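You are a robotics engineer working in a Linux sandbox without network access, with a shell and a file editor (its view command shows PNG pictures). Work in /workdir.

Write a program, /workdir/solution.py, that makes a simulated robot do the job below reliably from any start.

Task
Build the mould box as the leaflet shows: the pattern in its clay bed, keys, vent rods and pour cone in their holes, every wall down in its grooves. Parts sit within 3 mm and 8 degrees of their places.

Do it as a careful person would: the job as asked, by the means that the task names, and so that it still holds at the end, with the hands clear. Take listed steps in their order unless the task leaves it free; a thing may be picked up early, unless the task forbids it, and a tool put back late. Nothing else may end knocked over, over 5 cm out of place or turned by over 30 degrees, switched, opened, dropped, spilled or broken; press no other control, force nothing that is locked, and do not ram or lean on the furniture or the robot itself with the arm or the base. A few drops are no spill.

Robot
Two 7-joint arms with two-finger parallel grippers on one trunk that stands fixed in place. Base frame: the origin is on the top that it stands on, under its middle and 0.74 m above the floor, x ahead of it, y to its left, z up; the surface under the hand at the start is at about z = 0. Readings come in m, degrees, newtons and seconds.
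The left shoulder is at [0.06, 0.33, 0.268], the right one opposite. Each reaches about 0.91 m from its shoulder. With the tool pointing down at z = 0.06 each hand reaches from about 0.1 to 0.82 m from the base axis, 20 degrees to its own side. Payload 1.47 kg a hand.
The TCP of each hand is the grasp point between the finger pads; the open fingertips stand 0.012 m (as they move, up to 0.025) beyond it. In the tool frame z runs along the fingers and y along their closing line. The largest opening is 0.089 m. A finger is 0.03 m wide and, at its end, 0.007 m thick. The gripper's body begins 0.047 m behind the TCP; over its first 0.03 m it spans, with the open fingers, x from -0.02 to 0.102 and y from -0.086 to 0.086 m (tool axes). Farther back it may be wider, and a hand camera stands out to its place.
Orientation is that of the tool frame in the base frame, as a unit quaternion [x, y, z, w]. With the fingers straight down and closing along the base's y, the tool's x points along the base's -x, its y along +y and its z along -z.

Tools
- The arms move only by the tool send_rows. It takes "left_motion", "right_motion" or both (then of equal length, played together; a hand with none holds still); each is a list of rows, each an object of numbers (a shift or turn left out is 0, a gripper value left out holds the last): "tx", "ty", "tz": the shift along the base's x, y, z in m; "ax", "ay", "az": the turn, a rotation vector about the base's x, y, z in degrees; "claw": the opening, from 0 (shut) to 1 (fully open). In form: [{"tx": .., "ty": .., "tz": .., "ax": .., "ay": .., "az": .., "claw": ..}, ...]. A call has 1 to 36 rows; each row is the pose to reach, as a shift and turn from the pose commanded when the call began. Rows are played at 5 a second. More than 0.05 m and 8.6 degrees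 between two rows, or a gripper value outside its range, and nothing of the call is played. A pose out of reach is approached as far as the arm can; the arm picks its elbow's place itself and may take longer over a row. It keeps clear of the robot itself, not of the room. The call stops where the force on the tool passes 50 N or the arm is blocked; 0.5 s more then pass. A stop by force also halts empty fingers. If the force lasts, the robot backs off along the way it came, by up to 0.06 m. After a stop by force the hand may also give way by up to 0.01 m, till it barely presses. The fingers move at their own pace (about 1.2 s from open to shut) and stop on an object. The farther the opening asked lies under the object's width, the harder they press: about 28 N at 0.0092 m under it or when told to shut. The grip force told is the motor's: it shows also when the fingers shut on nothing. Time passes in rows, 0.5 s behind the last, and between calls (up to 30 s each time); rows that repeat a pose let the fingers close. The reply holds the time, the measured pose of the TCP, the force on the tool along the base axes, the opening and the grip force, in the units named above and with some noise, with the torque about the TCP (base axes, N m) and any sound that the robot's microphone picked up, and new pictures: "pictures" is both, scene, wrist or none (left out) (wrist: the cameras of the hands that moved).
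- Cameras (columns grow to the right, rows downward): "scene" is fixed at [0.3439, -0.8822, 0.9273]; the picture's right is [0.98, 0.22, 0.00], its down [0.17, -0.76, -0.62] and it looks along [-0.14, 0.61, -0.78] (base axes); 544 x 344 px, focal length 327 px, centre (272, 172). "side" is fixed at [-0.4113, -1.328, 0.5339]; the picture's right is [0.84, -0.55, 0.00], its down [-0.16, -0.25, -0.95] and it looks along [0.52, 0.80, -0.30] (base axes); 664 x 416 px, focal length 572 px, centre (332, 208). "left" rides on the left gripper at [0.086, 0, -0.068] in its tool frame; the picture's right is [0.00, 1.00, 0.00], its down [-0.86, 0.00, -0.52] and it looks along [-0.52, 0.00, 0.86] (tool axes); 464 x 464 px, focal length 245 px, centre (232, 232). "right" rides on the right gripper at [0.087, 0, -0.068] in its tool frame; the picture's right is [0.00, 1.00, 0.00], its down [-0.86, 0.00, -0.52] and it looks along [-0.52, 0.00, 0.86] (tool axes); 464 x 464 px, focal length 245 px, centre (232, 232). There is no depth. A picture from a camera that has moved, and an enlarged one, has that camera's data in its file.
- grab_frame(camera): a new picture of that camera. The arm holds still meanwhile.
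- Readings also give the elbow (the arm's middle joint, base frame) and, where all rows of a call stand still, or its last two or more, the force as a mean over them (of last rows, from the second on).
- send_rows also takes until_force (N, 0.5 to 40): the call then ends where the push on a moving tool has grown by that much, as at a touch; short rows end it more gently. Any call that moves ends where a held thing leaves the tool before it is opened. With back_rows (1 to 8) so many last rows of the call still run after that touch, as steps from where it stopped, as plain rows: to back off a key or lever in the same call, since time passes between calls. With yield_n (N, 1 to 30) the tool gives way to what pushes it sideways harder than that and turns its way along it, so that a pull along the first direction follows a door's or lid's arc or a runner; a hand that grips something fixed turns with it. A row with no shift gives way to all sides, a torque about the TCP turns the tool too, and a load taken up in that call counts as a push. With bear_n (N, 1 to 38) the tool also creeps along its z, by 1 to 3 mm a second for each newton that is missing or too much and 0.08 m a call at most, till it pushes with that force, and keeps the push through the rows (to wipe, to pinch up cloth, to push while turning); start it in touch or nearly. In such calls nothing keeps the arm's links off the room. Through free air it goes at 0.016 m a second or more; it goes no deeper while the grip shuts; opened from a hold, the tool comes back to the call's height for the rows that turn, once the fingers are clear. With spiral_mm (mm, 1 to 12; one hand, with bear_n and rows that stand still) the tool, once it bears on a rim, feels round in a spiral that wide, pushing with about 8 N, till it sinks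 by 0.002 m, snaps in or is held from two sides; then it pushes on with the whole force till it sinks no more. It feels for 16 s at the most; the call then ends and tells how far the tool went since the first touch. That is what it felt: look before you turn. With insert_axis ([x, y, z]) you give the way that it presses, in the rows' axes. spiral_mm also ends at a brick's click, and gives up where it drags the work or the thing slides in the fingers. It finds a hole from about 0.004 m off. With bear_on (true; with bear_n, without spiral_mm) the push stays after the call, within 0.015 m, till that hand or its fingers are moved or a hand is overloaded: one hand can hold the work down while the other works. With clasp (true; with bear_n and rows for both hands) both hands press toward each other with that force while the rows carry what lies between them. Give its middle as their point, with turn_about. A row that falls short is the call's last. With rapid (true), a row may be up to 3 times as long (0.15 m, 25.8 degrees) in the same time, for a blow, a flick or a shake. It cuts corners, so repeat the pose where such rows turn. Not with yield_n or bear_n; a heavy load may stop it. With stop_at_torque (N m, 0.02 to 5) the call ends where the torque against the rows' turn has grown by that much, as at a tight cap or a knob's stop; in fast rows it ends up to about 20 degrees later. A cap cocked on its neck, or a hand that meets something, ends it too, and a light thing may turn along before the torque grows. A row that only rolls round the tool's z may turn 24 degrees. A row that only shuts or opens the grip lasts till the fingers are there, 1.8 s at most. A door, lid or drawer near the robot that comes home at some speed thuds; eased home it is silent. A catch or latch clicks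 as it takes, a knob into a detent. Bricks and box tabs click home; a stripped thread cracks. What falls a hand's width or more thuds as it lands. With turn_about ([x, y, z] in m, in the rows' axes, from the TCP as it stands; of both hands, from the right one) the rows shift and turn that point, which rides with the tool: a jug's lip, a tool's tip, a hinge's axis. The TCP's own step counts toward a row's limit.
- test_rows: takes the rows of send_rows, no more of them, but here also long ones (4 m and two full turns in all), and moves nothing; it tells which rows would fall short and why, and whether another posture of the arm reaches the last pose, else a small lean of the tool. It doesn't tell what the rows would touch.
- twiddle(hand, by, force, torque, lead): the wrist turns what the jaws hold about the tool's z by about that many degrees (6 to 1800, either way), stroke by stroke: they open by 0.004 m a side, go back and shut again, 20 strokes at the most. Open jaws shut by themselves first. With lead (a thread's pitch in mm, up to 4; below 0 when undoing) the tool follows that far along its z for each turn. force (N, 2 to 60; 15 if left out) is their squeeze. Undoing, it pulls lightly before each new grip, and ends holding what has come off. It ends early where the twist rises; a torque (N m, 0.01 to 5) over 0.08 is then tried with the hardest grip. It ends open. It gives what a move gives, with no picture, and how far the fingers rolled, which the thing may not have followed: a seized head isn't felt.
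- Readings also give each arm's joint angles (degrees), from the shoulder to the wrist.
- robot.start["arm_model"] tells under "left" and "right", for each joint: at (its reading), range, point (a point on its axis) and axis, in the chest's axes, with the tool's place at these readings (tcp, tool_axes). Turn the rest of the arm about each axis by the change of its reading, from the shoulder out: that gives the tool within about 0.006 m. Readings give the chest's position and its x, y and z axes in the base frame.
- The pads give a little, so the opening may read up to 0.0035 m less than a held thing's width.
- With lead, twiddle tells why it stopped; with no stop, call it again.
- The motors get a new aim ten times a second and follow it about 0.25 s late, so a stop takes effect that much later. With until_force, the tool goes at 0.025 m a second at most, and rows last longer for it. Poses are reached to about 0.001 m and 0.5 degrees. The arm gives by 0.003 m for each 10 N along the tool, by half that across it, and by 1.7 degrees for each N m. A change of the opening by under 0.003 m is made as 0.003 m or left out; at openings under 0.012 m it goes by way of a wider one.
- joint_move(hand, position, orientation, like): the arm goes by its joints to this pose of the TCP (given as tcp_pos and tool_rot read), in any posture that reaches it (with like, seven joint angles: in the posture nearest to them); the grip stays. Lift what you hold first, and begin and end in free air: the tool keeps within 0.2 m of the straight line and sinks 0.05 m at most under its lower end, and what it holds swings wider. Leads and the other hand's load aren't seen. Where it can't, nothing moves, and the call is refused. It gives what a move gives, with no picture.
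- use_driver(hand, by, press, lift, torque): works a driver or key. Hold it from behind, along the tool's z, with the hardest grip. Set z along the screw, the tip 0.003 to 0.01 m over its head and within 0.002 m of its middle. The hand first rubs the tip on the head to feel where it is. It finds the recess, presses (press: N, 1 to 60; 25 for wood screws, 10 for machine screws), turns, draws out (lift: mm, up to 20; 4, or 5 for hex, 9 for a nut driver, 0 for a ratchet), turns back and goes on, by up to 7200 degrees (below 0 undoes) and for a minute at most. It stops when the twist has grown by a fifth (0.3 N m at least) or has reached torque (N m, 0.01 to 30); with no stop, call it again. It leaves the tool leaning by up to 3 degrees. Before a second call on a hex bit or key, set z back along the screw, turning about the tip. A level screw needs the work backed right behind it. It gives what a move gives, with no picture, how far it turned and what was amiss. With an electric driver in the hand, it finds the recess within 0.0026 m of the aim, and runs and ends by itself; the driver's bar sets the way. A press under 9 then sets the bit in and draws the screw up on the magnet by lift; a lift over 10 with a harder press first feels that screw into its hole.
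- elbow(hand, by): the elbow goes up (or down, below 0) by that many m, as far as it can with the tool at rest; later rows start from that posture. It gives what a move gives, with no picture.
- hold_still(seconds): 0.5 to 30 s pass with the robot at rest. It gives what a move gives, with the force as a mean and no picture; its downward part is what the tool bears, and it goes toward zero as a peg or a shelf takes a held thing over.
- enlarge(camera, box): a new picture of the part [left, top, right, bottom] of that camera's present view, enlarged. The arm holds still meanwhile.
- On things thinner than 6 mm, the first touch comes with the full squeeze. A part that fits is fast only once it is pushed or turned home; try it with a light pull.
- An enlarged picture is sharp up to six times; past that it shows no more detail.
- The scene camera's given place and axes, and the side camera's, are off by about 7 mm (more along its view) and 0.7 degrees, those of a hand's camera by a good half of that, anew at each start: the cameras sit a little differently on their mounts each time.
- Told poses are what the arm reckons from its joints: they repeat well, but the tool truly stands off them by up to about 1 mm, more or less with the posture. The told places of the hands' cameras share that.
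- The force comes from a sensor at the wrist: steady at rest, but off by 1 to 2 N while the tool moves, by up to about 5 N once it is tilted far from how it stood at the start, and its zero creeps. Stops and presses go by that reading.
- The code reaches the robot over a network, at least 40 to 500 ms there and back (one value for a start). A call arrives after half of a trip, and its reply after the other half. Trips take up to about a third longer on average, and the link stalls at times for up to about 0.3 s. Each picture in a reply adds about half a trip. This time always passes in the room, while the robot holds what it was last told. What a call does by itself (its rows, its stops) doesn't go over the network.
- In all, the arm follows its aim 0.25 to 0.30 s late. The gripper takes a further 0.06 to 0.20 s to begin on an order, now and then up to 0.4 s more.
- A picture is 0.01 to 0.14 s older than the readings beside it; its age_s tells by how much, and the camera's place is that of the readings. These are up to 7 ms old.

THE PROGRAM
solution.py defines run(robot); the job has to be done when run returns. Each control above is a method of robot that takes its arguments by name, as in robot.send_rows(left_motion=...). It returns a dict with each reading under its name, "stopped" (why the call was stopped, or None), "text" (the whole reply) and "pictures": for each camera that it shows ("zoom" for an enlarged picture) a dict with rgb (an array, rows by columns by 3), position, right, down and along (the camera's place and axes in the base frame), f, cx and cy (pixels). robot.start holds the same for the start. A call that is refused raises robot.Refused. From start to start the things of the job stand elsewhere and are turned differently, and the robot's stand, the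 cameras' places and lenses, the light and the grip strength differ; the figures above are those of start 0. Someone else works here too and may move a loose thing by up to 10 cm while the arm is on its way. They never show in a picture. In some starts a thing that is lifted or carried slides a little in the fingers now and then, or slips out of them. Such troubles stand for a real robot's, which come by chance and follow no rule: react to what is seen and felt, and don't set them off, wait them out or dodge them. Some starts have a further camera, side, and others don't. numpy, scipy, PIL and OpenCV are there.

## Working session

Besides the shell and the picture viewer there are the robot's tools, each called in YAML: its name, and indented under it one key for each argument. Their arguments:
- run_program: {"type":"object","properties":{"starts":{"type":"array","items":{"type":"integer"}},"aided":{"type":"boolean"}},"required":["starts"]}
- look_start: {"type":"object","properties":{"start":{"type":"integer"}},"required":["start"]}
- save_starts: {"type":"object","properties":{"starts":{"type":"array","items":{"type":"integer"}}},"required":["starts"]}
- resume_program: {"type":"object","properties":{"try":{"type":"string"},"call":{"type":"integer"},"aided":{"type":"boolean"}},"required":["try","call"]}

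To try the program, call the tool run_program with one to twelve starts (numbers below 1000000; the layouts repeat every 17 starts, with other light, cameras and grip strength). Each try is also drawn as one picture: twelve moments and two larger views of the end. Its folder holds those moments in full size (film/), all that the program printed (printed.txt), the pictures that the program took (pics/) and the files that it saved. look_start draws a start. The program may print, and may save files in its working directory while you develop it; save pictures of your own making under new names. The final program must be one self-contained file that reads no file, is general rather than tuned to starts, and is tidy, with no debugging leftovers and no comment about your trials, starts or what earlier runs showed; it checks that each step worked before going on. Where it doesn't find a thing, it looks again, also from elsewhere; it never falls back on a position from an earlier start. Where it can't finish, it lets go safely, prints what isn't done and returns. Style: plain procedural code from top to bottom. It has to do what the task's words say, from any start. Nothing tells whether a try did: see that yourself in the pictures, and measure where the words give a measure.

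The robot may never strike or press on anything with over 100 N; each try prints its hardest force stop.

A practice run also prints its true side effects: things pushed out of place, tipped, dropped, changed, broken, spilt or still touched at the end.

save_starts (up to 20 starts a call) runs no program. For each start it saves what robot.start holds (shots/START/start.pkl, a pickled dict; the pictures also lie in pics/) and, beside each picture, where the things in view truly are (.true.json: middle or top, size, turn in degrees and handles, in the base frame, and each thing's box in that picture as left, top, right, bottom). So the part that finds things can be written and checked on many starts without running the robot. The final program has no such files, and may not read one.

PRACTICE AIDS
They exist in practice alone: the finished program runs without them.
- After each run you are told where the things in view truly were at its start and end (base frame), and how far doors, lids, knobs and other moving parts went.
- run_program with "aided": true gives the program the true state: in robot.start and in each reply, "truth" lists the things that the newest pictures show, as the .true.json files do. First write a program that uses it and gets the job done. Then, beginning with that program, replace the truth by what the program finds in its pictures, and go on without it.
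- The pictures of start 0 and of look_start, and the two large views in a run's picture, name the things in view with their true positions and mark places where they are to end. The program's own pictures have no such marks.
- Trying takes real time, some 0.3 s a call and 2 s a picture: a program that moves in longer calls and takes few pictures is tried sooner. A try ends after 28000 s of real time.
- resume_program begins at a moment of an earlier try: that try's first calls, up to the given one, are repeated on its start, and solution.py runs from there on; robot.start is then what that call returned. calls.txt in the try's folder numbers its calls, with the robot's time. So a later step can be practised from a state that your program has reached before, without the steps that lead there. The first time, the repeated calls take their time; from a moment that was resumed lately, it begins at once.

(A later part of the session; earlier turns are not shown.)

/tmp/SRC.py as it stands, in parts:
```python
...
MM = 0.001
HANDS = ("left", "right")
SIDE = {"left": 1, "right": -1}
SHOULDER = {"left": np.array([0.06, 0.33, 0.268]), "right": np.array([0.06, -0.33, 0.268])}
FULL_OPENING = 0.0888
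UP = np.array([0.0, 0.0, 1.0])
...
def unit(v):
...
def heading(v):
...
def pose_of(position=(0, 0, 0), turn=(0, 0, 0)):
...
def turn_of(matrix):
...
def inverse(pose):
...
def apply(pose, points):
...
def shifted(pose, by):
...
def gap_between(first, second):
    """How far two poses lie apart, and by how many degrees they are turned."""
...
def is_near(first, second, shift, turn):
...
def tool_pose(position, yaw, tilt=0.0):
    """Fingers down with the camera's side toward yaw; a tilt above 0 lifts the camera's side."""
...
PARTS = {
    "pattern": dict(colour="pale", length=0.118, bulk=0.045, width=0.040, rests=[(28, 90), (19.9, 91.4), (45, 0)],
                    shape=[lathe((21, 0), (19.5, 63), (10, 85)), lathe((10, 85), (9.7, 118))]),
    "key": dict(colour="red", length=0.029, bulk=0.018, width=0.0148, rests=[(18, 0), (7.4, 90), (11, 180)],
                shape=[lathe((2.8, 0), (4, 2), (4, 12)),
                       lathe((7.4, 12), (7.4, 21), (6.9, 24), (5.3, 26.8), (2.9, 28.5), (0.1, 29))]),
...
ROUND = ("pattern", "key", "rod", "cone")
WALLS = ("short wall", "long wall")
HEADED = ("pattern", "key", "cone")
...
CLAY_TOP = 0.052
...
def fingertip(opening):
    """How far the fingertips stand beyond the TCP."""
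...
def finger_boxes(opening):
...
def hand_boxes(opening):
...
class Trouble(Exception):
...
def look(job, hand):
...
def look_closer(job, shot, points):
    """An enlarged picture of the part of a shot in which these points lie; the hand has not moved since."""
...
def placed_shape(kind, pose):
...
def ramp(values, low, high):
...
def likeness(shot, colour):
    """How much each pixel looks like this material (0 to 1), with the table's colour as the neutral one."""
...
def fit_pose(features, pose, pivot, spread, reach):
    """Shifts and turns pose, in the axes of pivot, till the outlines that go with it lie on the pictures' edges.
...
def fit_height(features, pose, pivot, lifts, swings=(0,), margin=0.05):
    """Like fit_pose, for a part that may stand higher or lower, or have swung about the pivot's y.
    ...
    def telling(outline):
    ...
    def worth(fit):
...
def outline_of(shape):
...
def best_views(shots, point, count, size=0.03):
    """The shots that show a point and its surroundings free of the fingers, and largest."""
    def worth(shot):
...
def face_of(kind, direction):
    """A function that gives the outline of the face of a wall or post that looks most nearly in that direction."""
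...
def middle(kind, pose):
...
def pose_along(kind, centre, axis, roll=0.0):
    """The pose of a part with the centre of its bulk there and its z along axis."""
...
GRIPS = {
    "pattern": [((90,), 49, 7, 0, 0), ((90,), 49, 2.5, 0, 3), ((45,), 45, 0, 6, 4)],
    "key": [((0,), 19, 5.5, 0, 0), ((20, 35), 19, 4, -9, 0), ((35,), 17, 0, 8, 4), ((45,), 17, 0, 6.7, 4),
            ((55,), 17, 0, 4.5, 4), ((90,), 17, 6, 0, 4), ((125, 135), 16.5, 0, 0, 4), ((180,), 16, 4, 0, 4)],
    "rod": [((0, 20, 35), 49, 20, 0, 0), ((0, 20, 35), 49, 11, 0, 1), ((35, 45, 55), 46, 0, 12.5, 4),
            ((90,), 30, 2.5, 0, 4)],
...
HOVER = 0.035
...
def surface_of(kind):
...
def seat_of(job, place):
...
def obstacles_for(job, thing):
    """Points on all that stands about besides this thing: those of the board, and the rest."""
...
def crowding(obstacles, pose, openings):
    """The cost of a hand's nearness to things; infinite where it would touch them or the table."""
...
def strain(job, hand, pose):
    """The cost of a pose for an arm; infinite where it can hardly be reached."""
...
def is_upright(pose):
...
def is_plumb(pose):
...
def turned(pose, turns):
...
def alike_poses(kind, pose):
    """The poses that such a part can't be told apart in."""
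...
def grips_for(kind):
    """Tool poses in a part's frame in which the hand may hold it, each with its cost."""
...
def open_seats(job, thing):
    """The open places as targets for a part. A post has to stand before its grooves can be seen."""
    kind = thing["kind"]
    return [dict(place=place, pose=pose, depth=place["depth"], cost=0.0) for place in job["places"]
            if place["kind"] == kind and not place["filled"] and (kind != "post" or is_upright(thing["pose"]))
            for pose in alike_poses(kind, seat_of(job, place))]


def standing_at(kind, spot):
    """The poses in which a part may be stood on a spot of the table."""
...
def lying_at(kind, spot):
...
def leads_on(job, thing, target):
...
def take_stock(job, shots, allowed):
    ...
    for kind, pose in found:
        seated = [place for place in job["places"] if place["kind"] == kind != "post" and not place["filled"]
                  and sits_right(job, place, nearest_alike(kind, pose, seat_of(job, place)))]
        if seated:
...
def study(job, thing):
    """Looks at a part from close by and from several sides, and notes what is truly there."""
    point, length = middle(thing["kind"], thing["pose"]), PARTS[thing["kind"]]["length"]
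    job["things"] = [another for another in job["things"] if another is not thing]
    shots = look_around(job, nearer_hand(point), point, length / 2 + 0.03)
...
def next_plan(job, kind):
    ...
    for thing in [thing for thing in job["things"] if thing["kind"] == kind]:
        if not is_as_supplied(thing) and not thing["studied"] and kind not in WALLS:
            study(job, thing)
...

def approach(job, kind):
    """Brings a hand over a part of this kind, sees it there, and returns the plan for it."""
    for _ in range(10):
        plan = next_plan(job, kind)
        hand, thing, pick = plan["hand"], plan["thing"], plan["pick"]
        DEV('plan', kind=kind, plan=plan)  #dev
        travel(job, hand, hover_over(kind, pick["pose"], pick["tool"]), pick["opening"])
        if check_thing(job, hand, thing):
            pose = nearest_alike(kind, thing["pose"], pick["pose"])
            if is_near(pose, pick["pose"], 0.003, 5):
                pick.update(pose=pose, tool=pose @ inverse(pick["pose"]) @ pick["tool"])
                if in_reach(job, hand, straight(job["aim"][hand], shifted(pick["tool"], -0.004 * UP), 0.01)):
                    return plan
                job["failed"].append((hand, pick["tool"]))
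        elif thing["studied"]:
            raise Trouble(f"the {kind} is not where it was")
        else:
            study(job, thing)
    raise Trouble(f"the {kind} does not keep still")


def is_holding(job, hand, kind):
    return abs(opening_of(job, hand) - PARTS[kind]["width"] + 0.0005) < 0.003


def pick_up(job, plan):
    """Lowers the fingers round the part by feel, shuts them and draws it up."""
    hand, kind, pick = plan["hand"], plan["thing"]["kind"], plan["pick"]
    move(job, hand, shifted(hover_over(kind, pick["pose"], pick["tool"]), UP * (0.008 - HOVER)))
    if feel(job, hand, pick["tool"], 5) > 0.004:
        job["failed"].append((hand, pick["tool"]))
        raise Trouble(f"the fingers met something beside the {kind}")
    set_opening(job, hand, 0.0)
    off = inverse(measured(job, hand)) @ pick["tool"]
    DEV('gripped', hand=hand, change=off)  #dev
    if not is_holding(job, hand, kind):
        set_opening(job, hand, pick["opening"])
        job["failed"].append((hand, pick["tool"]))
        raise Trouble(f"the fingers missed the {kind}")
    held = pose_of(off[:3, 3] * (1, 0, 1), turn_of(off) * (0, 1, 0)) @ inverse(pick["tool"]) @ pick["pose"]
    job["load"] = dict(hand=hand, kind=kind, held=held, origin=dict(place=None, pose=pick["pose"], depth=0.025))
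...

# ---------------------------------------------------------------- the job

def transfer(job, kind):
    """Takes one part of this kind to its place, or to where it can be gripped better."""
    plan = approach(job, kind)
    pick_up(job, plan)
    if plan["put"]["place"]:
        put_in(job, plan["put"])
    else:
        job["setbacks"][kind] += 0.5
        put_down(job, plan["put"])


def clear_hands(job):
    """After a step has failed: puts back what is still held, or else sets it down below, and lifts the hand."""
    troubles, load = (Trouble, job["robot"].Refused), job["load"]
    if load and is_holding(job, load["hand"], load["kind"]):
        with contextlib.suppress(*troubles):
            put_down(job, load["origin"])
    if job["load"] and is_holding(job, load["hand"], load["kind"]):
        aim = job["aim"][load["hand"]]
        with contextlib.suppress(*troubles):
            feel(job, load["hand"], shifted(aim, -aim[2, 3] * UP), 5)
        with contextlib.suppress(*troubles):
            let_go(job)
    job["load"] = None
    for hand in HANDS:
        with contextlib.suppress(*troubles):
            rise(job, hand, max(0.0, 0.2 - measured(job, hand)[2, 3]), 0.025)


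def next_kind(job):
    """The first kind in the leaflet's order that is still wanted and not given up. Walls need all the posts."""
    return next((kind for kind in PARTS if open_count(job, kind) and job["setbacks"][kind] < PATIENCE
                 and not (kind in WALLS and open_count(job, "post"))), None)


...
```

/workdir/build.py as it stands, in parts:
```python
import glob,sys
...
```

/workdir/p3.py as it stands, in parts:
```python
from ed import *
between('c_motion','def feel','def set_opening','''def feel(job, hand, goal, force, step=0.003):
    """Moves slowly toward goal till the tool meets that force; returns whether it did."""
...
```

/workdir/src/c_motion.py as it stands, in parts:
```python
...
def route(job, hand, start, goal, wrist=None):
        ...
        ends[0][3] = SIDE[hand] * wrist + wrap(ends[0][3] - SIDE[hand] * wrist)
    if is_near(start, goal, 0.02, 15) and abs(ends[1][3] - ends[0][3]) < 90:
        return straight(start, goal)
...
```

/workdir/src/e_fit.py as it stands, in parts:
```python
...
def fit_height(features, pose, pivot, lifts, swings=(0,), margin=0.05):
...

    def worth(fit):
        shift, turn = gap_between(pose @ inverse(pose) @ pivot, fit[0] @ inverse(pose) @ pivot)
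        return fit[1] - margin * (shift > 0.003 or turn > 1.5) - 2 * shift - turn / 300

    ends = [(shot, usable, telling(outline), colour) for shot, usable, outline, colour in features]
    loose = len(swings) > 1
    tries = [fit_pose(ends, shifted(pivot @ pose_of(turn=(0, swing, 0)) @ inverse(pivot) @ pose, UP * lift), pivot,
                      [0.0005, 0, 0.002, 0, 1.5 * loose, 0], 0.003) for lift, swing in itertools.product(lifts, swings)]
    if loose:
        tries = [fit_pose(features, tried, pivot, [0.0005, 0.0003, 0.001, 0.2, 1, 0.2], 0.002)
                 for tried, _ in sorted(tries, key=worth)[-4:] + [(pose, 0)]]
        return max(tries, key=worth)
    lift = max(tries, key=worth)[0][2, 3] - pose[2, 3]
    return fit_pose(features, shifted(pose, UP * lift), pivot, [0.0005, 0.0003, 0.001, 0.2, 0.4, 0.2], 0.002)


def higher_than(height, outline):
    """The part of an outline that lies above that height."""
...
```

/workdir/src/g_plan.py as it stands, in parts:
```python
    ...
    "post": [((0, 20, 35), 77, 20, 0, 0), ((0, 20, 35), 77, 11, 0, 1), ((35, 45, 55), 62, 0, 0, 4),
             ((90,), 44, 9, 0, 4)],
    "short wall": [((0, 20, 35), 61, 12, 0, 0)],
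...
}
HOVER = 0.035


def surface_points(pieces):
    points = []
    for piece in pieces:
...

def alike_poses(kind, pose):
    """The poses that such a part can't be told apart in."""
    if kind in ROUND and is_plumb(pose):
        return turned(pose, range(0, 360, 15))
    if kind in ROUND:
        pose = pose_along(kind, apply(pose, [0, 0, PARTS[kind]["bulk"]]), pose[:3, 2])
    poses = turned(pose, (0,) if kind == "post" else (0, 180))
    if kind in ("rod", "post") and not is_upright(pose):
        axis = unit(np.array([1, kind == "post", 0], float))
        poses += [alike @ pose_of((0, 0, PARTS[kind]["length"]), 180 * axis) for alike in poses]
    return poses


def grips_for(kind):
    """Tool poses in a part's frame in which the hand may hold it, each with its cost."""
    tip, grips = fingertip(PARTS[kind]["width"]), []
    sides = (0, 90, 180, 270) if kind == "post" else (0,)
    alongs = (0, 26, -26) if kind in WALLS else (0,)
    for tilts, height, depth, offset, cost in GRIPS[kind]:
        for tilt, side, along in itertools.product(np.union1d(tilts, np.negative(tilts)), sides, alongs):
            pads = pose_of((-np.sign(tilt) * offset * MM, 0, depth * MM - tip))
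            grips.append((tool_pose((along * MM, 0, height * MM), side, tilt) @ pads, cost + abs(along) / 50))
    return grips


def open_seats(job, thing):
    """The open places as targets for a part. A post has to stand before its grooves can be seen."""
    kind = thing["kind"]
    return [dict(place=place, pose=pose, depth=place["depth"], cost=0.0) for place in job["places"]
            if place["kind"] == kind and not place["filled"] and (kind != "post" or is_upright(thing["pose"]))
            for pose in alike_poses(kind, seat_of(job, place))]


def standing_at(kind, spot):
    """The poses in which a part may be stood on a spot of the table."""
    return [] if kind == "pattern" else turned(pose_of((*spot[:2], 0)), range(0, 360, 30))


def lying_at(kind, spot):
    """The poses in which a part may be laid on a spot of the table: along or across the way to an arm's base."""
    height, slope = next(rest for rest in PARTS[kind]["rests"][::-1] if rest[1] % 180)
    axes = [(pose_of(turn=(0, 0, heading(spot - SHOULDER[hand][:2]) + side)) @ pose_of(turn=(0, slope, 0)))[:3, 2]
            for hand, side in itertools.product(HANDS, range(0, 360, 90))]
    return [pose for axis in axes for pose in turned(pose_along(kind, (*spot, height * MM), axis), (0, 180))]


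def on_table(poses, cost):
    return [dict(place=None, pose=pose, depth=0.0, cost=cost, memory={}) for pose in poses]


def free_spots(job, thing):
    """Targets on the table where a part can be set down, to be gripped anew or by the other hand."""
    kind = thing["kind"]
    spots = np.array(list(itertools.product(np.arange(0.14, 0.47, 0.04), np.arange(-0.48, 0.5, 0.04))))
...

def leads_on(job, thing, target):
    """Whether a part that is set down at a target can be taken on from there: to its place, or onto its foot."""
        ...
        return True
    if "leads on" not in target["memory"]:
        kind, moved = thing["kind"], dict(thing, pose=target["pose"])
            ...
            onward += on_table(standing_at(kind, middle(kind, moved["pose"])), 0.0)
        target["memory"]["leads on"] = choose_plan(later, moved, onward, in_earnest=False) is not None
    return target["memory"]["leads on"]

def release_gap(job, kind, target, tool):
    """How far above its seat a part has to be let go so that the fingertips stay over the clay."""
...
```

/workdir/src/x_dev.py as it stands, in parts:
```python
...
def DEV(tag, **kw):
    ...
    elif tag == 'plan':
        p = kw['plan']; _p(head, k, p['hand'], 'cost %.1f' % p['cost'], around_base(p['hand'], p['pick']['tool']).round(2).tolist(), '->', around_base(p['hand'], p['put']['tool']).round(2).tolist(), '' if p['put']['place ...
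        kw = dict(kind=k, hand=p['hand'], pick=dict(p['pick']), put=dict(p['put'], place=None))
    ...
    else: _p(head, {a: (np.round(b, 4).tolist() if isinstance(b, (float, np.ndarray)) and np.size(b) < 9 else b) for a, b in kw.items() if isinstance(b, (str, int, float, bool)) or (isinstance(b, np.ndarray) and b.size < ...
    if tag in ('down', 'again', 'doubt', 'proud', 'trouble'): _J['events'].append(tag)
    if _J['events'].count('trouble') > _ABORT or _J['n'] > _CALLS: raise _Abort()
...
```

```bash
cd /workdir && cat > p4.py <<'E'
from ed import *
between('e_fit','''    def worth(fit):''','def higher_than','''    def worth(fit):
        shift, turn = gap_between(pivot, fit[0] @ inverse(pose) @ pivot)
        return fit[1] - margin * (shift > 0.003 or turn > 1.5) - 2 * shift - turn / 300

    if len(swings) > 1:
        trial, spread = features, [0.0007, 0.0003, 0.002, 0.2, 1.5, 0.2]
    else:
        trial, spread = [(*feature[:2], telling(feature[2]), feature[3]) for feature in features], [0.0005, 0, 0.002, 0, 0, 0]
    best = max((fit_pose(trial, shifted(pivot @ pose_of(turn=(0, swing, 0)) @ inverse(pivot) @ pose, UP * lift), pivot,
                         spread, 0.003) for lift, swing in itertools.product(lifts, swings)), key=worth)[0]
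    if gap_between(best, pose)[1] < 1.5:
        best = shifted(pose, UP * (best @ inverse(pose) @ pivot - pivot)[2, 3])
    return fit_pose(features, best, pivot, [0.0005, 0.0003, 0.001, 0.2, 0.4, 0.2], 0.002)


''')
sub('g_plan','''HOVER = 0.035
''','''HOVER = 0.035
# Where the hands meet to pass on a wall, and how far off the wall's middle the second one takes it.
MEETING = np.array([0.36, 0.0, 0.22])
TAKEN_AT = 0.028
''',
'''((90,), 44, 9, 0, 4)],''','''((90,), 44, 9, 0, 4), ((90,), 44, -8, 0, 6)],''')
between('g_plan','def grips_for','def open_seats','''def grips_for(kind):
    """Ways in which the hand may hold a part: the tool's pose in the part's frame, the width held and a cost."""
    width, grips = PARTS[kind]["width"], []
    sides = (0, 90, 180, 270) if kind == "post" else (0,)
    alongs = (0, 26, -26) if kind in WALLS else (0,)
    for tilts, height, depth, offset, cost in GRIPS[kind]:
        for tilt, side, along in itertools.product(np.union1d(tilts, np.negative(tilts)), sides, alongs):
            pads = pose_of((-np.sign(tilt) * offset * MM, 0, depth * MM - fingertip(width)))
            grips.append(dict(pose=tool_pose((along * MM, 0, height * MM), side, tilt) @ pads, width=width,
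                              cost=cost + abs(along) / 50))
    return grips


def long_axis(kind, pose):
    return pose[:3, 0 if kind in WALLS else 2]


def rough_grips(kind, pose, tilts=(0, 25, -25), offsets=(0, 11, 25, 45)):
    """Ways to get hold of a part from above just as it lies, at any turn and off the middle of the pads."""
    def contacts(local):
        between = local[np.abs(local[:, 0]) < 0.015]
        return np.array([between[side * between[:, 1] >= (side * between[:, 1]).max() - 0.0005].mean(0)
                         for side in (-1, 1)]) if len(between) > 8 else np.full((2, 3), np.nan)

    points, grips = apply(pose, surface_of(kind)), []
    for turn, tilt, offset in itertools.product(range(0, 360, 15), tilts, np.union1d(offsets, np.negative(offsets))):
        tool = tool_pose(apply(pose, [0, 0, PARTS[kind]["bulk"]]), heading(long_axis(kind, pose)) + turn, tilt)
        tool = tool @ pose_of((offset * MM, 0, 0))
        widest = contacts(apply(inverse(tool), points))
        width = widest[1, 1] - widest[0, 1]
        if not 0.8 * PARTS[kind]["width"] < width < 0.077:
            continue
        tool = tool @ pose_of((0, widest[:, 1].mean(), widest[:, 2].max() + 0.006 - fingertip(width)))
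        tool = shifted(tool, UP * max(0.0, 0.0005 - apply(tool, np.vstack(finger_boxes(width)))[:, 2].min()))
        local = apply(inverse(tool), points)
        across = np.diff(contacts(local[local[:, 2] < fingertip(width) - 0.002]), axis=0)[0]
        if across[1] > width - 0.001 and clearance(points, tool, hand_boxes(width + 0.006)) > 0.001:
            grips.append(dict(pose=inverse(pose) @ tool, width=width,
                              cost=abs(offset) / 15 + 12 * np.hypot(*across[::2]) / width + 30 * width))
    return grips


''')
between('g_plan','def on_table','def leads_on','''def as_it_lies(kind, pose, point, headings):
    """The poses of a part that keeps its slope, with its middle over a point and its lowest end at that height."""
    lowest = np.vstack(placed_shape(kind, pose))[:, 2].min()
    level = shifted(pose, -np.r_[middle(kind, pose)[:2], lowest])
    return [pose_of(point, (0, 0, toward - heading(long_axis(kind, pose)))) @ level for toward in headings]


def on_table(poses, cost, **memory):
    return [dict(place=None, pose=pose, depth=0.0, cost=cost, memory=dict(memory)) for pose in poses]


def free_spots(job, thing, roughly=False):
    """Targets on the table where a part can be set down, to be gripped anew or by the other hand."""
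    def clear(poses, gap):
        return [pose for pose in poses if nearest.query(apply(pose, surface_of(kind)[::5])[:, :2])[0].min() > gap]

    kind, nearest = thing["kind"], KDTree(np.vstack(obstacles_for(job, thing))[:, :2])
    spots = np.array(list(itertools.product(np.arange(0.14, 0.47, 0.04), np.arange(-0.48, 0.5, 0.04))))
    room = nearest.query(spots)[0]
    costs = [3 * ramp(free, 0.11, 0.04) + 3 * np.linalg.norm(spot - job["board"][:2, 3])
             + sum(min(strain(job, hand, tool_pose((*spot, 0.05), heading(spot - SHOULDER[hand][:2]))), 3) for hand in HANDS)
             for spot, free in zip(spots, room)]
    targets = []
    for index in [index for index in np.argsort(costs) if room[index] > 0.04][:20]:
        if roughly:
            poses = as_it_lies(kind, thing["pose"], (*spots[index], 0), range(0, 360, 30))
            targets += on_table(clear(poses, 0.03), costs[index], leads_on=True)
            continue
        targets += on_table(clear(standing_at(kind, spots[index]), 0.02), costs[index])
        if kind == "pattern" or not is_upright(thing["pose"]) and kind not in WALLS:
            targets += on_table(clear(lying_at(kind, spots[index]), 0.03), costs[index] + 12)
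    return targets


''')
sub('g_plan','"leads on"','"leads_on"','choose_plan(later, moved, onward, in_earnest=False)','choose_plan(later, moved, grips_for(kind), onward, in_earnest=False)')
between('g_plan','def release_gap',None,'''def lowest_tip(tool, width):
    return apply(tool, np.vstack(finger_boxes(width)))[:, 2].min()


def release_gap(target, tool, width):
    """How far above its seat a part has to be let go so that the fingertips stay over the clay."""
    return max(0.0, CLAY_TOP + 0.001 - lowest_tip(tool, width)) if target["place"] else 0.0


def hover_over(kind, pick):
    """The pose over a pick from which the hand looks at the part and comes down."""
    top = np.vstack(placed_shape(kind, pick["pose"]))[:, 2].max()
    return shifted(pick["tool"], UP * (top + HOVER - lowest_tip(pick["tool"], pick["width"])))


def weigh_pick(pick, obstacles):
    """Adds the cost of the room that the fingers have at a pick, and chooses how far they open."""
    openings = [(min(pick["width"] + play, FULL_OPENING), extra) for play, extra in ((0.012, 0), (0.006, 1.5))]
    cost, pick["opening"] = min((crowding(obstacles, pick["tool"], [opening]) + extra, opening) for opening, extra in openings)
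    pick["cost"] += cost


def weigh_put(put, obstacles):
    """Adds the cost of the room that the fingers have at a target."""
    put["gap"] = release_gap(put, put["tool"], put["width"])
    put["cost"] += np.inf if put["gap"] > 0.45 * put["depth"] else 100 * put["gap"] + crowding(
        obstacles, shifted(put["tool"], UP * put["gap"]), [put["width"], put["width"] + 0.006])


def way_to(job, hand, start, put, wrist=None):
    """The poses from start over a target, and down to a little under it."""
    over_target = shifted(put["tool"], UP * (put["depth"] + HOVER))
    return route(job, hand, start, over_target, wrist) + straight(over_target, shifted(put["tool"], -0.012 * UP), 0.02)


def out_of_reach(job, hand, kind, pick, put):
    """Asks the robot about the way to a pick and on to a target; returns the end that it can't reach, or None."""
    park(job, other(hand))
    over_part = hover_over(kind, pick)
    fetch = route_from_here(job, hand, over_part) + straight(over_part, shifted(pick["tool"], -0.008 * UP), 0.02)
    if in_reach(job, hand, fetch + [over_part] + way_to(job, hand, over_part, put), pick["opening"]):
        return None
    return put if in_reach(job, hand, fetch, pick["opening"]) else pick


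def cheapest_first(ends):
    return sorted((end for end in ends if end["cost"] < np.inf), key=lambda end: end["cost"])


def ends_for(job, hand, grip, ends):
    """Picks or puts: these ends of a way, each with the tool's pose for that grip and the arm's strain there."""
    return cheapest_first(dict(end, tool=end["pose"] @ grip["pose"], width=grip["width"],
                               cost=end["cost"] + strain(job, hand, end["pose"] @ grip["pose"])) for end in ends)


def choose_plan(job, thing, grips, targets, hands=HANDS, in_earnest=True):
    """The cheapest way to take a part to one of these targets, or None. In earnest, the robot is asked about it."""
    kind, obstacles, refusals = thing["kind"], obstacles_for(job, thing), 0
    sources = [dict(pose=pose, cost=0.0) for pose in alike_poses(kind, thing["pose"])]
    ways = [dict(hand=hand, grip=grip, cost=grip["cost"] + 0.4 * (hand != job["working"]),
                 picks=ends_for(job, hand, grip, sources), puts=None) for hand in hands for grip in grips]
    while refusals < 60:
        ways = [way for way in ways if way["picks"] and way["puts"] != []]
        if not ways:
            break
        way = min(ways, key=lambda way: way["cost"] + sum(ends[0]["cost"] for ends in (way["picks"], way["puts"]) if ends))
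        hand, pick, put, changed = way["hand"], way["picks"][0], way["puts"] and way["puts"][0], [way]
        if "opening" not in pick:
            weigh_pick(pick, obstacles)
        elif put is None:
            way["puts"] = ends_for(job, hand, way["grip"], targets)
        elif "gap" not in put:
            weigh_put(put, obstacles)
        elif in_earnest and not leads_on(job, thing, put):
            put["cost"] = np.inf
        else:
            refused = out_of_reach(job, hand, kind, pick, put) if in_earnest else None
            if refused is None:
                return dict(hand=hand, thing=thing, pick=pick, put=put, cost=way["cost"] + pick["cost"] + put["cost"])
            refusals, changed = refusals + 1, [way for way in ways if way["hand"] == hand]
            for end in [end for way in changed for end in way["picks"] + (way["puts"] or [])]:
                if is_near(end["tool"], refused["tool"], 0.03, 17):
                    end["cost"] = np.inf
        for way in changed:
            way.update(picks=cheapest_first(way["picks"]), puts=way["puts"] and cheapest_first(way["puts"]))
    return None


def choose_put(job, targets):
    """The cheapest of these targets that the part in the hand can be taken to, or None."""
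    load = job["load"]
    hand, obstacles = load["hand"], obstacles_for(job, None)
    puts = ends_for(job, hand, dict(pose=inverse(load["held"]), width=load["width"]), targets)[:60]
    for put in puts:
        weigh_put(put, obstacles)
    wrist = job["now"][hand + "_joint angles"][6]
    return next((put for put in cheapest_first(puts)[:20] if in_reach(job, hand, way_to(job, hand, job["aim"][hand], put, wrist))), None)


def plan_for(job, thing):
    """A way to take a part to its place; else to a free spot, or to the other hand, to be gripped anew; or None.

    A wall that lies flat is taken by its edges, and the other hand takes it from there by its faces.
    """
    kind, pose = thing["kind"], thing["pose"]
    plan = choose_plan(job, thing, grips_for(kind), open_seats(job, thing))
    if plan is None:
        plan = choose_plan(job, thing, grips_for(kind), free_spots(job, thing))
    if plan is None and kind in WALLS and abs(pose[2, 1]) > 0.995:
        meetings = on_table(as_it_lies(kind, pose, MEETING, (0, 180)), 0.0, leads_on=True, meeting=True)
        plan = choose_plan(job, thing, rough_grips(kind, pose, (0,), (11, 25)), meetings)
    return plan or choose_plan(job, thing, rough_grips(kind, pose), free_spots(job, thing, roughly=True))
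''')
sub('g_plan','def choose_plan(job, thing, grips, targets, hands=HANDS, in_earnest=True)','def choose_plan(job, thing, grips, targets, in_earnest=True)','for hand in hands for grip in grips','for hand in HANDS for grip in grips')
between('g_plan','def alike_poses','def grips_for','''def alike_poses(kind, pose):
    """The poses that such a part can't be told apart in."""
    if kind in ROUND and is_plumb(pose):
        return turned(pose, range(0, 360, 15))
    if kind in ROUND:
        pose = pose_along(kind, apply(pose, [0, 0, PARTS[kind]["bulk"]]), pose[:3, 2])
    poses = turned(pose, (0,) if kind == "post" else (0, 180))
    if kind not in HEADED and not is_upright(pose):
        axis = unit(np.array([1, kind == "post", 0], float))
        poses += [alike @ pose_of((0, 0, PARTS[kind]["length"]), 180 * axis) for alike in poses]
    return poses


''')
E
python3 p4.py; grep -n "" src/h_job.py | sed -n '/^[0-9]*:def check_thing/,$p' | wc -l
```

```text
234
```

```bash
cd /workdir && cat > p5.py <<'E'
from ed import *
sub('g_plan','''    kind, pose = thing["kind"], thing["pose"]
    plan = choose_plan(job, thing, grips_for(kind), open_seats(job, thing))
''','''    kind = thing["kind"]
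    pose = thing["pose"] = alike_poses(kind, thing["pose"])[0]
    plan = choose_plan(job, thing, grips_for(kind), open_seats(job, thing))
''')
sub('c_motion','''    if is_near(start, goal, 0.02, 15) and abs''','''    if is_near(shifted(start, UP * (goal - start)[2, 3]), goal, 0.02, 15) and abs''')
between('h_job','def approach','# ---------------------------------------------------------------- the job','''def approach(job, kind):
    """Brings a hand over a part of this kind, sees it there, and returns the plan for it."""
    for _ in range(10):
        plan = next_plan(job, kind)
        hand, thing, pick = plan["hand"], plan["thing"], plan["pick"]
        DEV('plan', kind=kind, plan=plan)  #dev
        travel(job, hand, hover_over(kind, pick), pick["opening"])
        if check_thing(job, hand, thing):
            pose = nearest_alike(kind, thing["pose"], pick["pose"])
            if is_near(pose, pick["pose"], 0.003, 5):
                pick.update(pose=pose, tool=pose @ inverse(pick["pose"]) @ pick["tool"])
                refused = out_of_reach(job, hand, kind, pick, plan["put"])
                if refused is None:
                    return plan
                job["failed"].append((hand, refused["tool"]))
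        elif thing["studied"]:
            raise Trouble(f"the {kind} is not where it was")
        else:
            study(job, thing)
    raise Trouble(f"the {kind} does not keep still")


def is_holding(job):
    load = job["load"]
    return load is not None and opening_of(job, load["hand"]) > min(load["width"], PARTS[load["kind"]]["width"]) - 0.0035


def take_hold(job, hand, kind, pick):
    """Brings the fingers round a part by feel and shuts them."""
    if feel(job, hand, pick["tool"], 5) and not is_near(measured(job, hand), pick["tool"], 0.004, 3):
        job["failed"].append((hand, pick["tool"]))
        raise Trouble(f"the fingers met something beside the {kind}")
    set_opening(job, hand, 0.0)
    off, width = inverse(measured(job, hand)) @ pick["tool"], opening_of(job, hand)
    DEV('gripped', hand=hand, change=off)  #dev
    if not min(pick["width"], PARTS[kind]["width"]) - 0.0035 < width < pick["width"] + 0.003:
        set_opening(job, hand, pick["opening"])
        job["failed"].append((hand, pick["tool"]))
        raise Trouble(f"the fingers missed the {kind}")
    held = pose_of(off[:3, 3] * (1, 0, 1), turn_of(off) * (0, 1, 0)) @ inverse(pick["tool"]) @ pick["pose"]
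    job["load"] = dict(hand=hand, kind=kind, held=held, width=width, origin=[])


def pick_up(job, plan):
    hand, kind, pick = plan["hand"], plan["thing"]["kind"], plan["pick"]
    move(job, hand, shifted(hover_over(kind, pick), UP * (0.008 - HOVER)))
    take_hold(job, hand, kind, pick)
    job["load"]["origin"] = [dict(place=None, pose=pick["pose"], depth=0.025, cost=-10.0)]
    job["things"] = [thing for thing in job["things"] if thing is not plan["thing"]]
    rise(job, hand, *((0.08, 0.02) if kind in WALLS else (0.03, 0.01)))


# ---------------------------------------------------------------- putting a part in its place

# Shifts along and across a wall (mm) and turns (degrees) that are tried when it meets the top of a post.
NUDGES = [(0, 0, 0), (0, 1.2, 0), (0, -1.2, 0), (0, 0, 0.8), (0, 0, -0.8), (1.5, 0, 0), (-1.5, 0, 0), (0, 2.4, 0), (0, -2.4, 0)]
SWINGING = ("pattern",) + WALLS


def load_as_thing(job):
    return dict(kind=job["load"]["kind"], pose=measured(job, job["load"]["hand"]) @ job["load"]["held"])


def check_load(job):
    """Looks at the part in the hand, which may have slid or swung, and corrects its pose there; returns the shot."""
    load = job["load"]
    if not is_holding(job):
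        raise Trouble(f"the {load['kind']} slipped out of the fingers")
    kind, shot = load["kind"], look(job, load["hand"])
    tool, pose = shot["tool"], shot["tool"] @ load["held"]
    close = look_closer(job, shot, np.vstack(pieces_of([(kind, pose), (kind, shifted(pose, -0.02 * UP))])))
    faces = [UP] * (kind in WALLS) + [tool[:3, 0]] * (kind == "post")
    features = [(close, close["free"] | True, outline, PARTS[kind]["colour"])
                for outline in [outline_of(PARTS[kind]["shape"])] + [face_of(kind, direction) for direction in faces]]
    pivot = pose_of(apply(tool, [0, 0, 0.015]), (0, 0, heading(tool[:3, 1]) + 90))
    swings = range(-16, 17, 4) if kind in SWINGING or not is_plumb(pose) else (0,)
    found, score = fit_height(features, pose, pivot, -np.arange(0, 0.03, 0.004), swings)
    DEV('held', shots=[close], kind=kind, before=pose, pose=found, score=score, pivot=pivot)  #dev
    if score > 0.4:
        load["held"] = inverse(tool) @ found
    return shot


def carry_over(job, target):
    """Carries the held part over a target and looks at both; returns the tool's pose that puts it there."""
    load = job["load"]
    hand, kind = load["hand"], load["kind"]
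    travel(job, hand, shifted(target["pose"] @ inverse(load["held"]), UP * (target["depth"] + HOVER)))
    shot = check_load(job)
    if target["place"]:
        seat = inverse(job["board"]) @ target["pose"]
        check_board(job, [shot], [(kind, shot["tool"] @ load["held"])], middle(kind, target["pose"]))
        target["pose"] = job["board"] @ seat
    home = target["pose"] @ inverse(load["held"])
    move(job, hand, shifted(home, UP * (target["depth"] + 0.006)))
    return home


def let_go(job, play=0.006):
    hand, job["load"] = job["load"]["hand"], None
    set_opening(job, hand, opening_of(job, hand) + play)
    rise(job, hand, 0.06, 0.02)


def put_down(job, target):
    """Sets the held part on the table, or back where it came from."""
    hand, kind, home = job["load"]["hand"], job["load"]["kind"], carry_over(job, target)
    feel(job, hand, shifted(home, -0.015 * UP), 4, 0.002)
    DEV('down', kind=kind, short=height_over(job, hand, home))  #dev
    let_go(job, 0.01)
    job["things"].append(dict(kind=kind, pose=target["pose"], studied=False))


def enter_bed(job, hand, target, home):
    """Dips the pattern's base into the bed, clear of the bed's end, and then brings it up against that end."""
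    along = target["pose"][:3, 2]
    for clear in (0.0025, 0.005, 0.0):
        move(job, hand, shifted(home, UP * (target["depth"] + 0.004) + along * clear))
        if not feel(job, hand, shifted(home, UP * 0.0135 + along * clear), 2, 0.001):
            met = feel(job, hand, shifted(home, UP * 0.0135 - along * 0.005), 2, 0.0005)
            DEV('bed', clear=clear, met=met, along=float((measured(job, hand) - home)[:3, 3] @ along))  #dev
            return shifted(home, (measured(job, hand) - home)[:3, 3] * (1, 1, 0)) if met else None
    return None


def enter_grooves(job, hand, target, home):
    """Dips a wall's ends into their grooves with a light touch, a little aside each time that one meets a post."""
    for along, across, turn in NUDGES:
        tool = target["pose"] @ pose_of((along * MM, across * MM, 0), (0, 0, turn)) @ inverse(target["pose"]) @ home
        move(job, hand, shifted(tool, UP * (target["depth"] + 0.004)))
        if not feel(job, hand, shifted(tool, UP * (target["depth"] - 0.006)), 2, 0.001):
            return tool
        DEV('nudge', short=height_over(job, hand, home))  #dev
    return None


def lower_in(job, target):
    """Lowers the held part into its place by feel; returns how far it stays short of where it can be let go."""
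    hand, kind, home = job["load"]["hand"], job["load"]["kind"], carry_over(job, target)
    if kind in SWINGING:
        home = (enter_grooves if kind in WALLS else enter_bed)(job, hand, target, home)
    if home is None:
        return np.inf
    gap = release_gap(target, home, job["load"]["width"])
    met = feel(job, hand, shifted(home, UP * (gap or -0.006)), *((2.5, 0.001) if kind == "pattern" else (8,)))
    DEV('put', hand=hand, kind=kind, home=home, gap=gap)  #dev
    if kind == "pattern" and met and height_over(job, hand, home) > 0.003:
        return np.inf
    if kind not in SWINGING and height_over(job, hand, home) > gap + 0.002:
        send(job, hand, [job["aim"][hand]] * 10, bear_n=12, spiral_mm=3, insert_axis=[0, 0, -1])
        DEV('spiral', hand=hand, kind=kind, home=home, gap=gap)  #dev
    return height_over(job, hand, home) - gap


def put_in(job, target):
    """Puts the held part in its place, lets go and sees that it sits right."""
    hand, kind, place = job["load"]["hand"], job["load"]["kind"], target["place"]
    for _ in range(3):
        short = lower_in(job, target)
        if short < min(place["depth"] - 0.008, 0.012):
            break
        DEV('again')  #dev
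    else:
        job["failed"].append((hand, target["tool"]))
        raise Trouble(f"the {kind} does not go in")
    let_go(job)
    place["filled"] = short < 0.002
    if not (place["filled"] and sits_right(job, place, seen_in(job, [look(job, hand)], place))):
        job["setbacks"][kind] += 0.5
        inspect(job, look_around(job, hand, middle(kind, target["pose"])), [place])
        DEV('doubt', filled=place["filled"])  #dev
        if sum(thing["kind"] == kind for thing in job["things"]) < open_count(job, kind):
            raise Trouble(f"the {kind} is not in its place")


def hand_over(job, meeting):
    """Passes a wall that is held by its edges to the other hand, and returns the target to take it to.

    Each hand leans by 45 degrees toward its own side, so that they stand at right angles to each other.
    """
    giver, kind = job["load"]["hand"], job["load"]["kind"]
    taker = other(giver)
    aside = {hand: tool_pose(MEETING + (0, 0.2 * SIDE[hand], 0.04), 0) for hand in HANDS}
    travel(job, giver, meeting["tool"])
    check_load(job)
    move(job, giver, pose_of(MEETING, (-45 * SIDE[giver], 0, 0)) @ shifted(meeting["tool"], -MEETING))
    wall = max(alike_poses(kind, load_as_thing(job)["pose"]), key=lambda pose: pose[0, 0] + pose[2, 2])
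    along = -np.sign((inverse(wall) @ measured(job, giver))[0, 3]) * TAKEN_AT
    pick = dict(pose=wall, width=0.006, opening=0.026, tool=wall @ tool_pose((along, 0, 0.049 + fingertip(0.006)), 0))
    follow(job, taker, route_from_here(job, taker, aside[taker]), pick["opening"])
    move(job, taker, pick["tool"] @ pose_of((0, 0, -0.06)))
    move(job, taker, pick["tool"] @ pose_of((0, 0, -0.03)))
    take_hold(job, taker, kind, pick)
    set_opening(job, giver, FULL_OPENING)
    move(job, giver, job["aim"][giver] @ pose_of((0, 0, -0.06)), step=0.02)
    move(job, giver, shifted(meeting["tool"], (aside[giver] - meeting["tool"])[:3, 3]))
    move(job, taker, aside[taker])
    park(job, giver)
    thing = load_as_thing(job)
    target = choose_put(job, open_seats(job, thing)) or choose_put(job, free_spots(job, thing))
    DEV('handed', found=target is not None)  #dev
    if target is None:
        raise Trouble(f"there is nowhere to take the {kind}")
    return target


''')
between('h_job','def transfer','def next_kind','''def transfer(job, kind):
    """Takes one part of this kind to its place, or to where it can be gripped better."""
    plan = approach(job, kind)
    pick_up(job, plan)
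    target = hand_over(job, plan["put"]) if plan["put"].get("memory", {}).get("meeting") else plan["put"]
    if target["place"]:
        put_in(job, target)
    else:
        job["setbacks"][kind] += 0.5
        put_down(job, target)


def clear_hands(job):
    """After a step has failed: puts what is still held back or on a free spot, else down below; lifts the hands."""
    troubles = (Trouble, job["robot"].Refused)
    if is_holding(job):
        with contextlib.suppress(*troubles):
            thing = load_as_thing(job)
            target = choose_put(job, job["load"]["origin"] + free_spots(job, thing) + free_spots(job, thing, roughly=True))
            if target:
                put_down(job, target)
    if is_holding(job):
        hand = job["load"]["hand"]
        with contextlib.suppress(*troubles):
            feel(job, hand, shifted(job["aim"][hand], -job["aim"][hand][2, 3] * UP), 5)
        with contextlib.suppress(*troubles):
            let_go(job)
    job["load"] = None
    for hand in HANDS:
        with contextlib.suppress(*troubles):
            rise(job, hand, max(0.0, 0.2 - measured(job, hand)[2, 3]), 0.025)


''')
sub('h_job','''        if not is_as_supplied(thing) and not thing["studied"] and kind not in WALLS:''','''        if not is_as_supplied(thing) and not thing["studied"]:''',
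'''    point, length = middle(thing["kind"], thing["pose"]), PARTS[thing["kind"]]["length"]
''','''    point, length = middle(thing["kind"], thing["pose"]), np.ptp(surface_of(thing["kind"]), axis=0).max()
''',
'''place["kind"] == kind != "post" and not place["filled"]
                  and sits_right(job, place, nearest_alike(kind, pose, seat_of(job, place)))]''',
'''place["kind"] == kind and not place["filled"]
                  and sits_right(job, place, with_grooves(shots, pose) if kind == "post"
                                 else nearest_alike(kind, pose, seat_of(job, place)))]''')
sub('x_dev',"'play %.0f' % ((p['pick']['opening'] - PARTS[k]['width']) / MM)","'w %.0f+%.0f' % (p['pick']['width'] / MM, (p['pick']['opening'] - p['pick']['width']) / MM)",
"('down', 'again', 'doubt', 'proud', 'trouble')","('down', 'again', 'doubt', 'proud', 'trouble', 'nudge', 'handed')")
E
python3 p5.py && python3 build.py dev && cat > t14.py <<'E'
from dev import *
L=log_of('013_start0')
l=[l for l in L if l['tag']=='stations'][1]; shots=[unpack(s) for s in l['shots']]
t=[t for t in l['truth'] if 'wall' in t['name'] and t['tilt']>10][0]; print(t)
c=np.array(t['centre']); b=best_views(shots,c,4,0.07)
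ims=[s['rgb'] for s in b]+[likeness(s,'white') for s in b]
show(ims,4,size=300)
E
python3 t14.py
```

```text
1895 linesTraceback (most recent call last):
  File "/workdir/t14.py", line 4, in <module>
    t=[t for t in l['truth'] if 'wall' in t['name'] and t['tilt']>10][0]; print(t)
      ~~~~~~~~~~~~~~~~~~~~~~~~~~~~~~~~~~~~~~~~~~~~~~~~~~~~~~~~~~~~~~~^^^
IndexError: list index out of range
```

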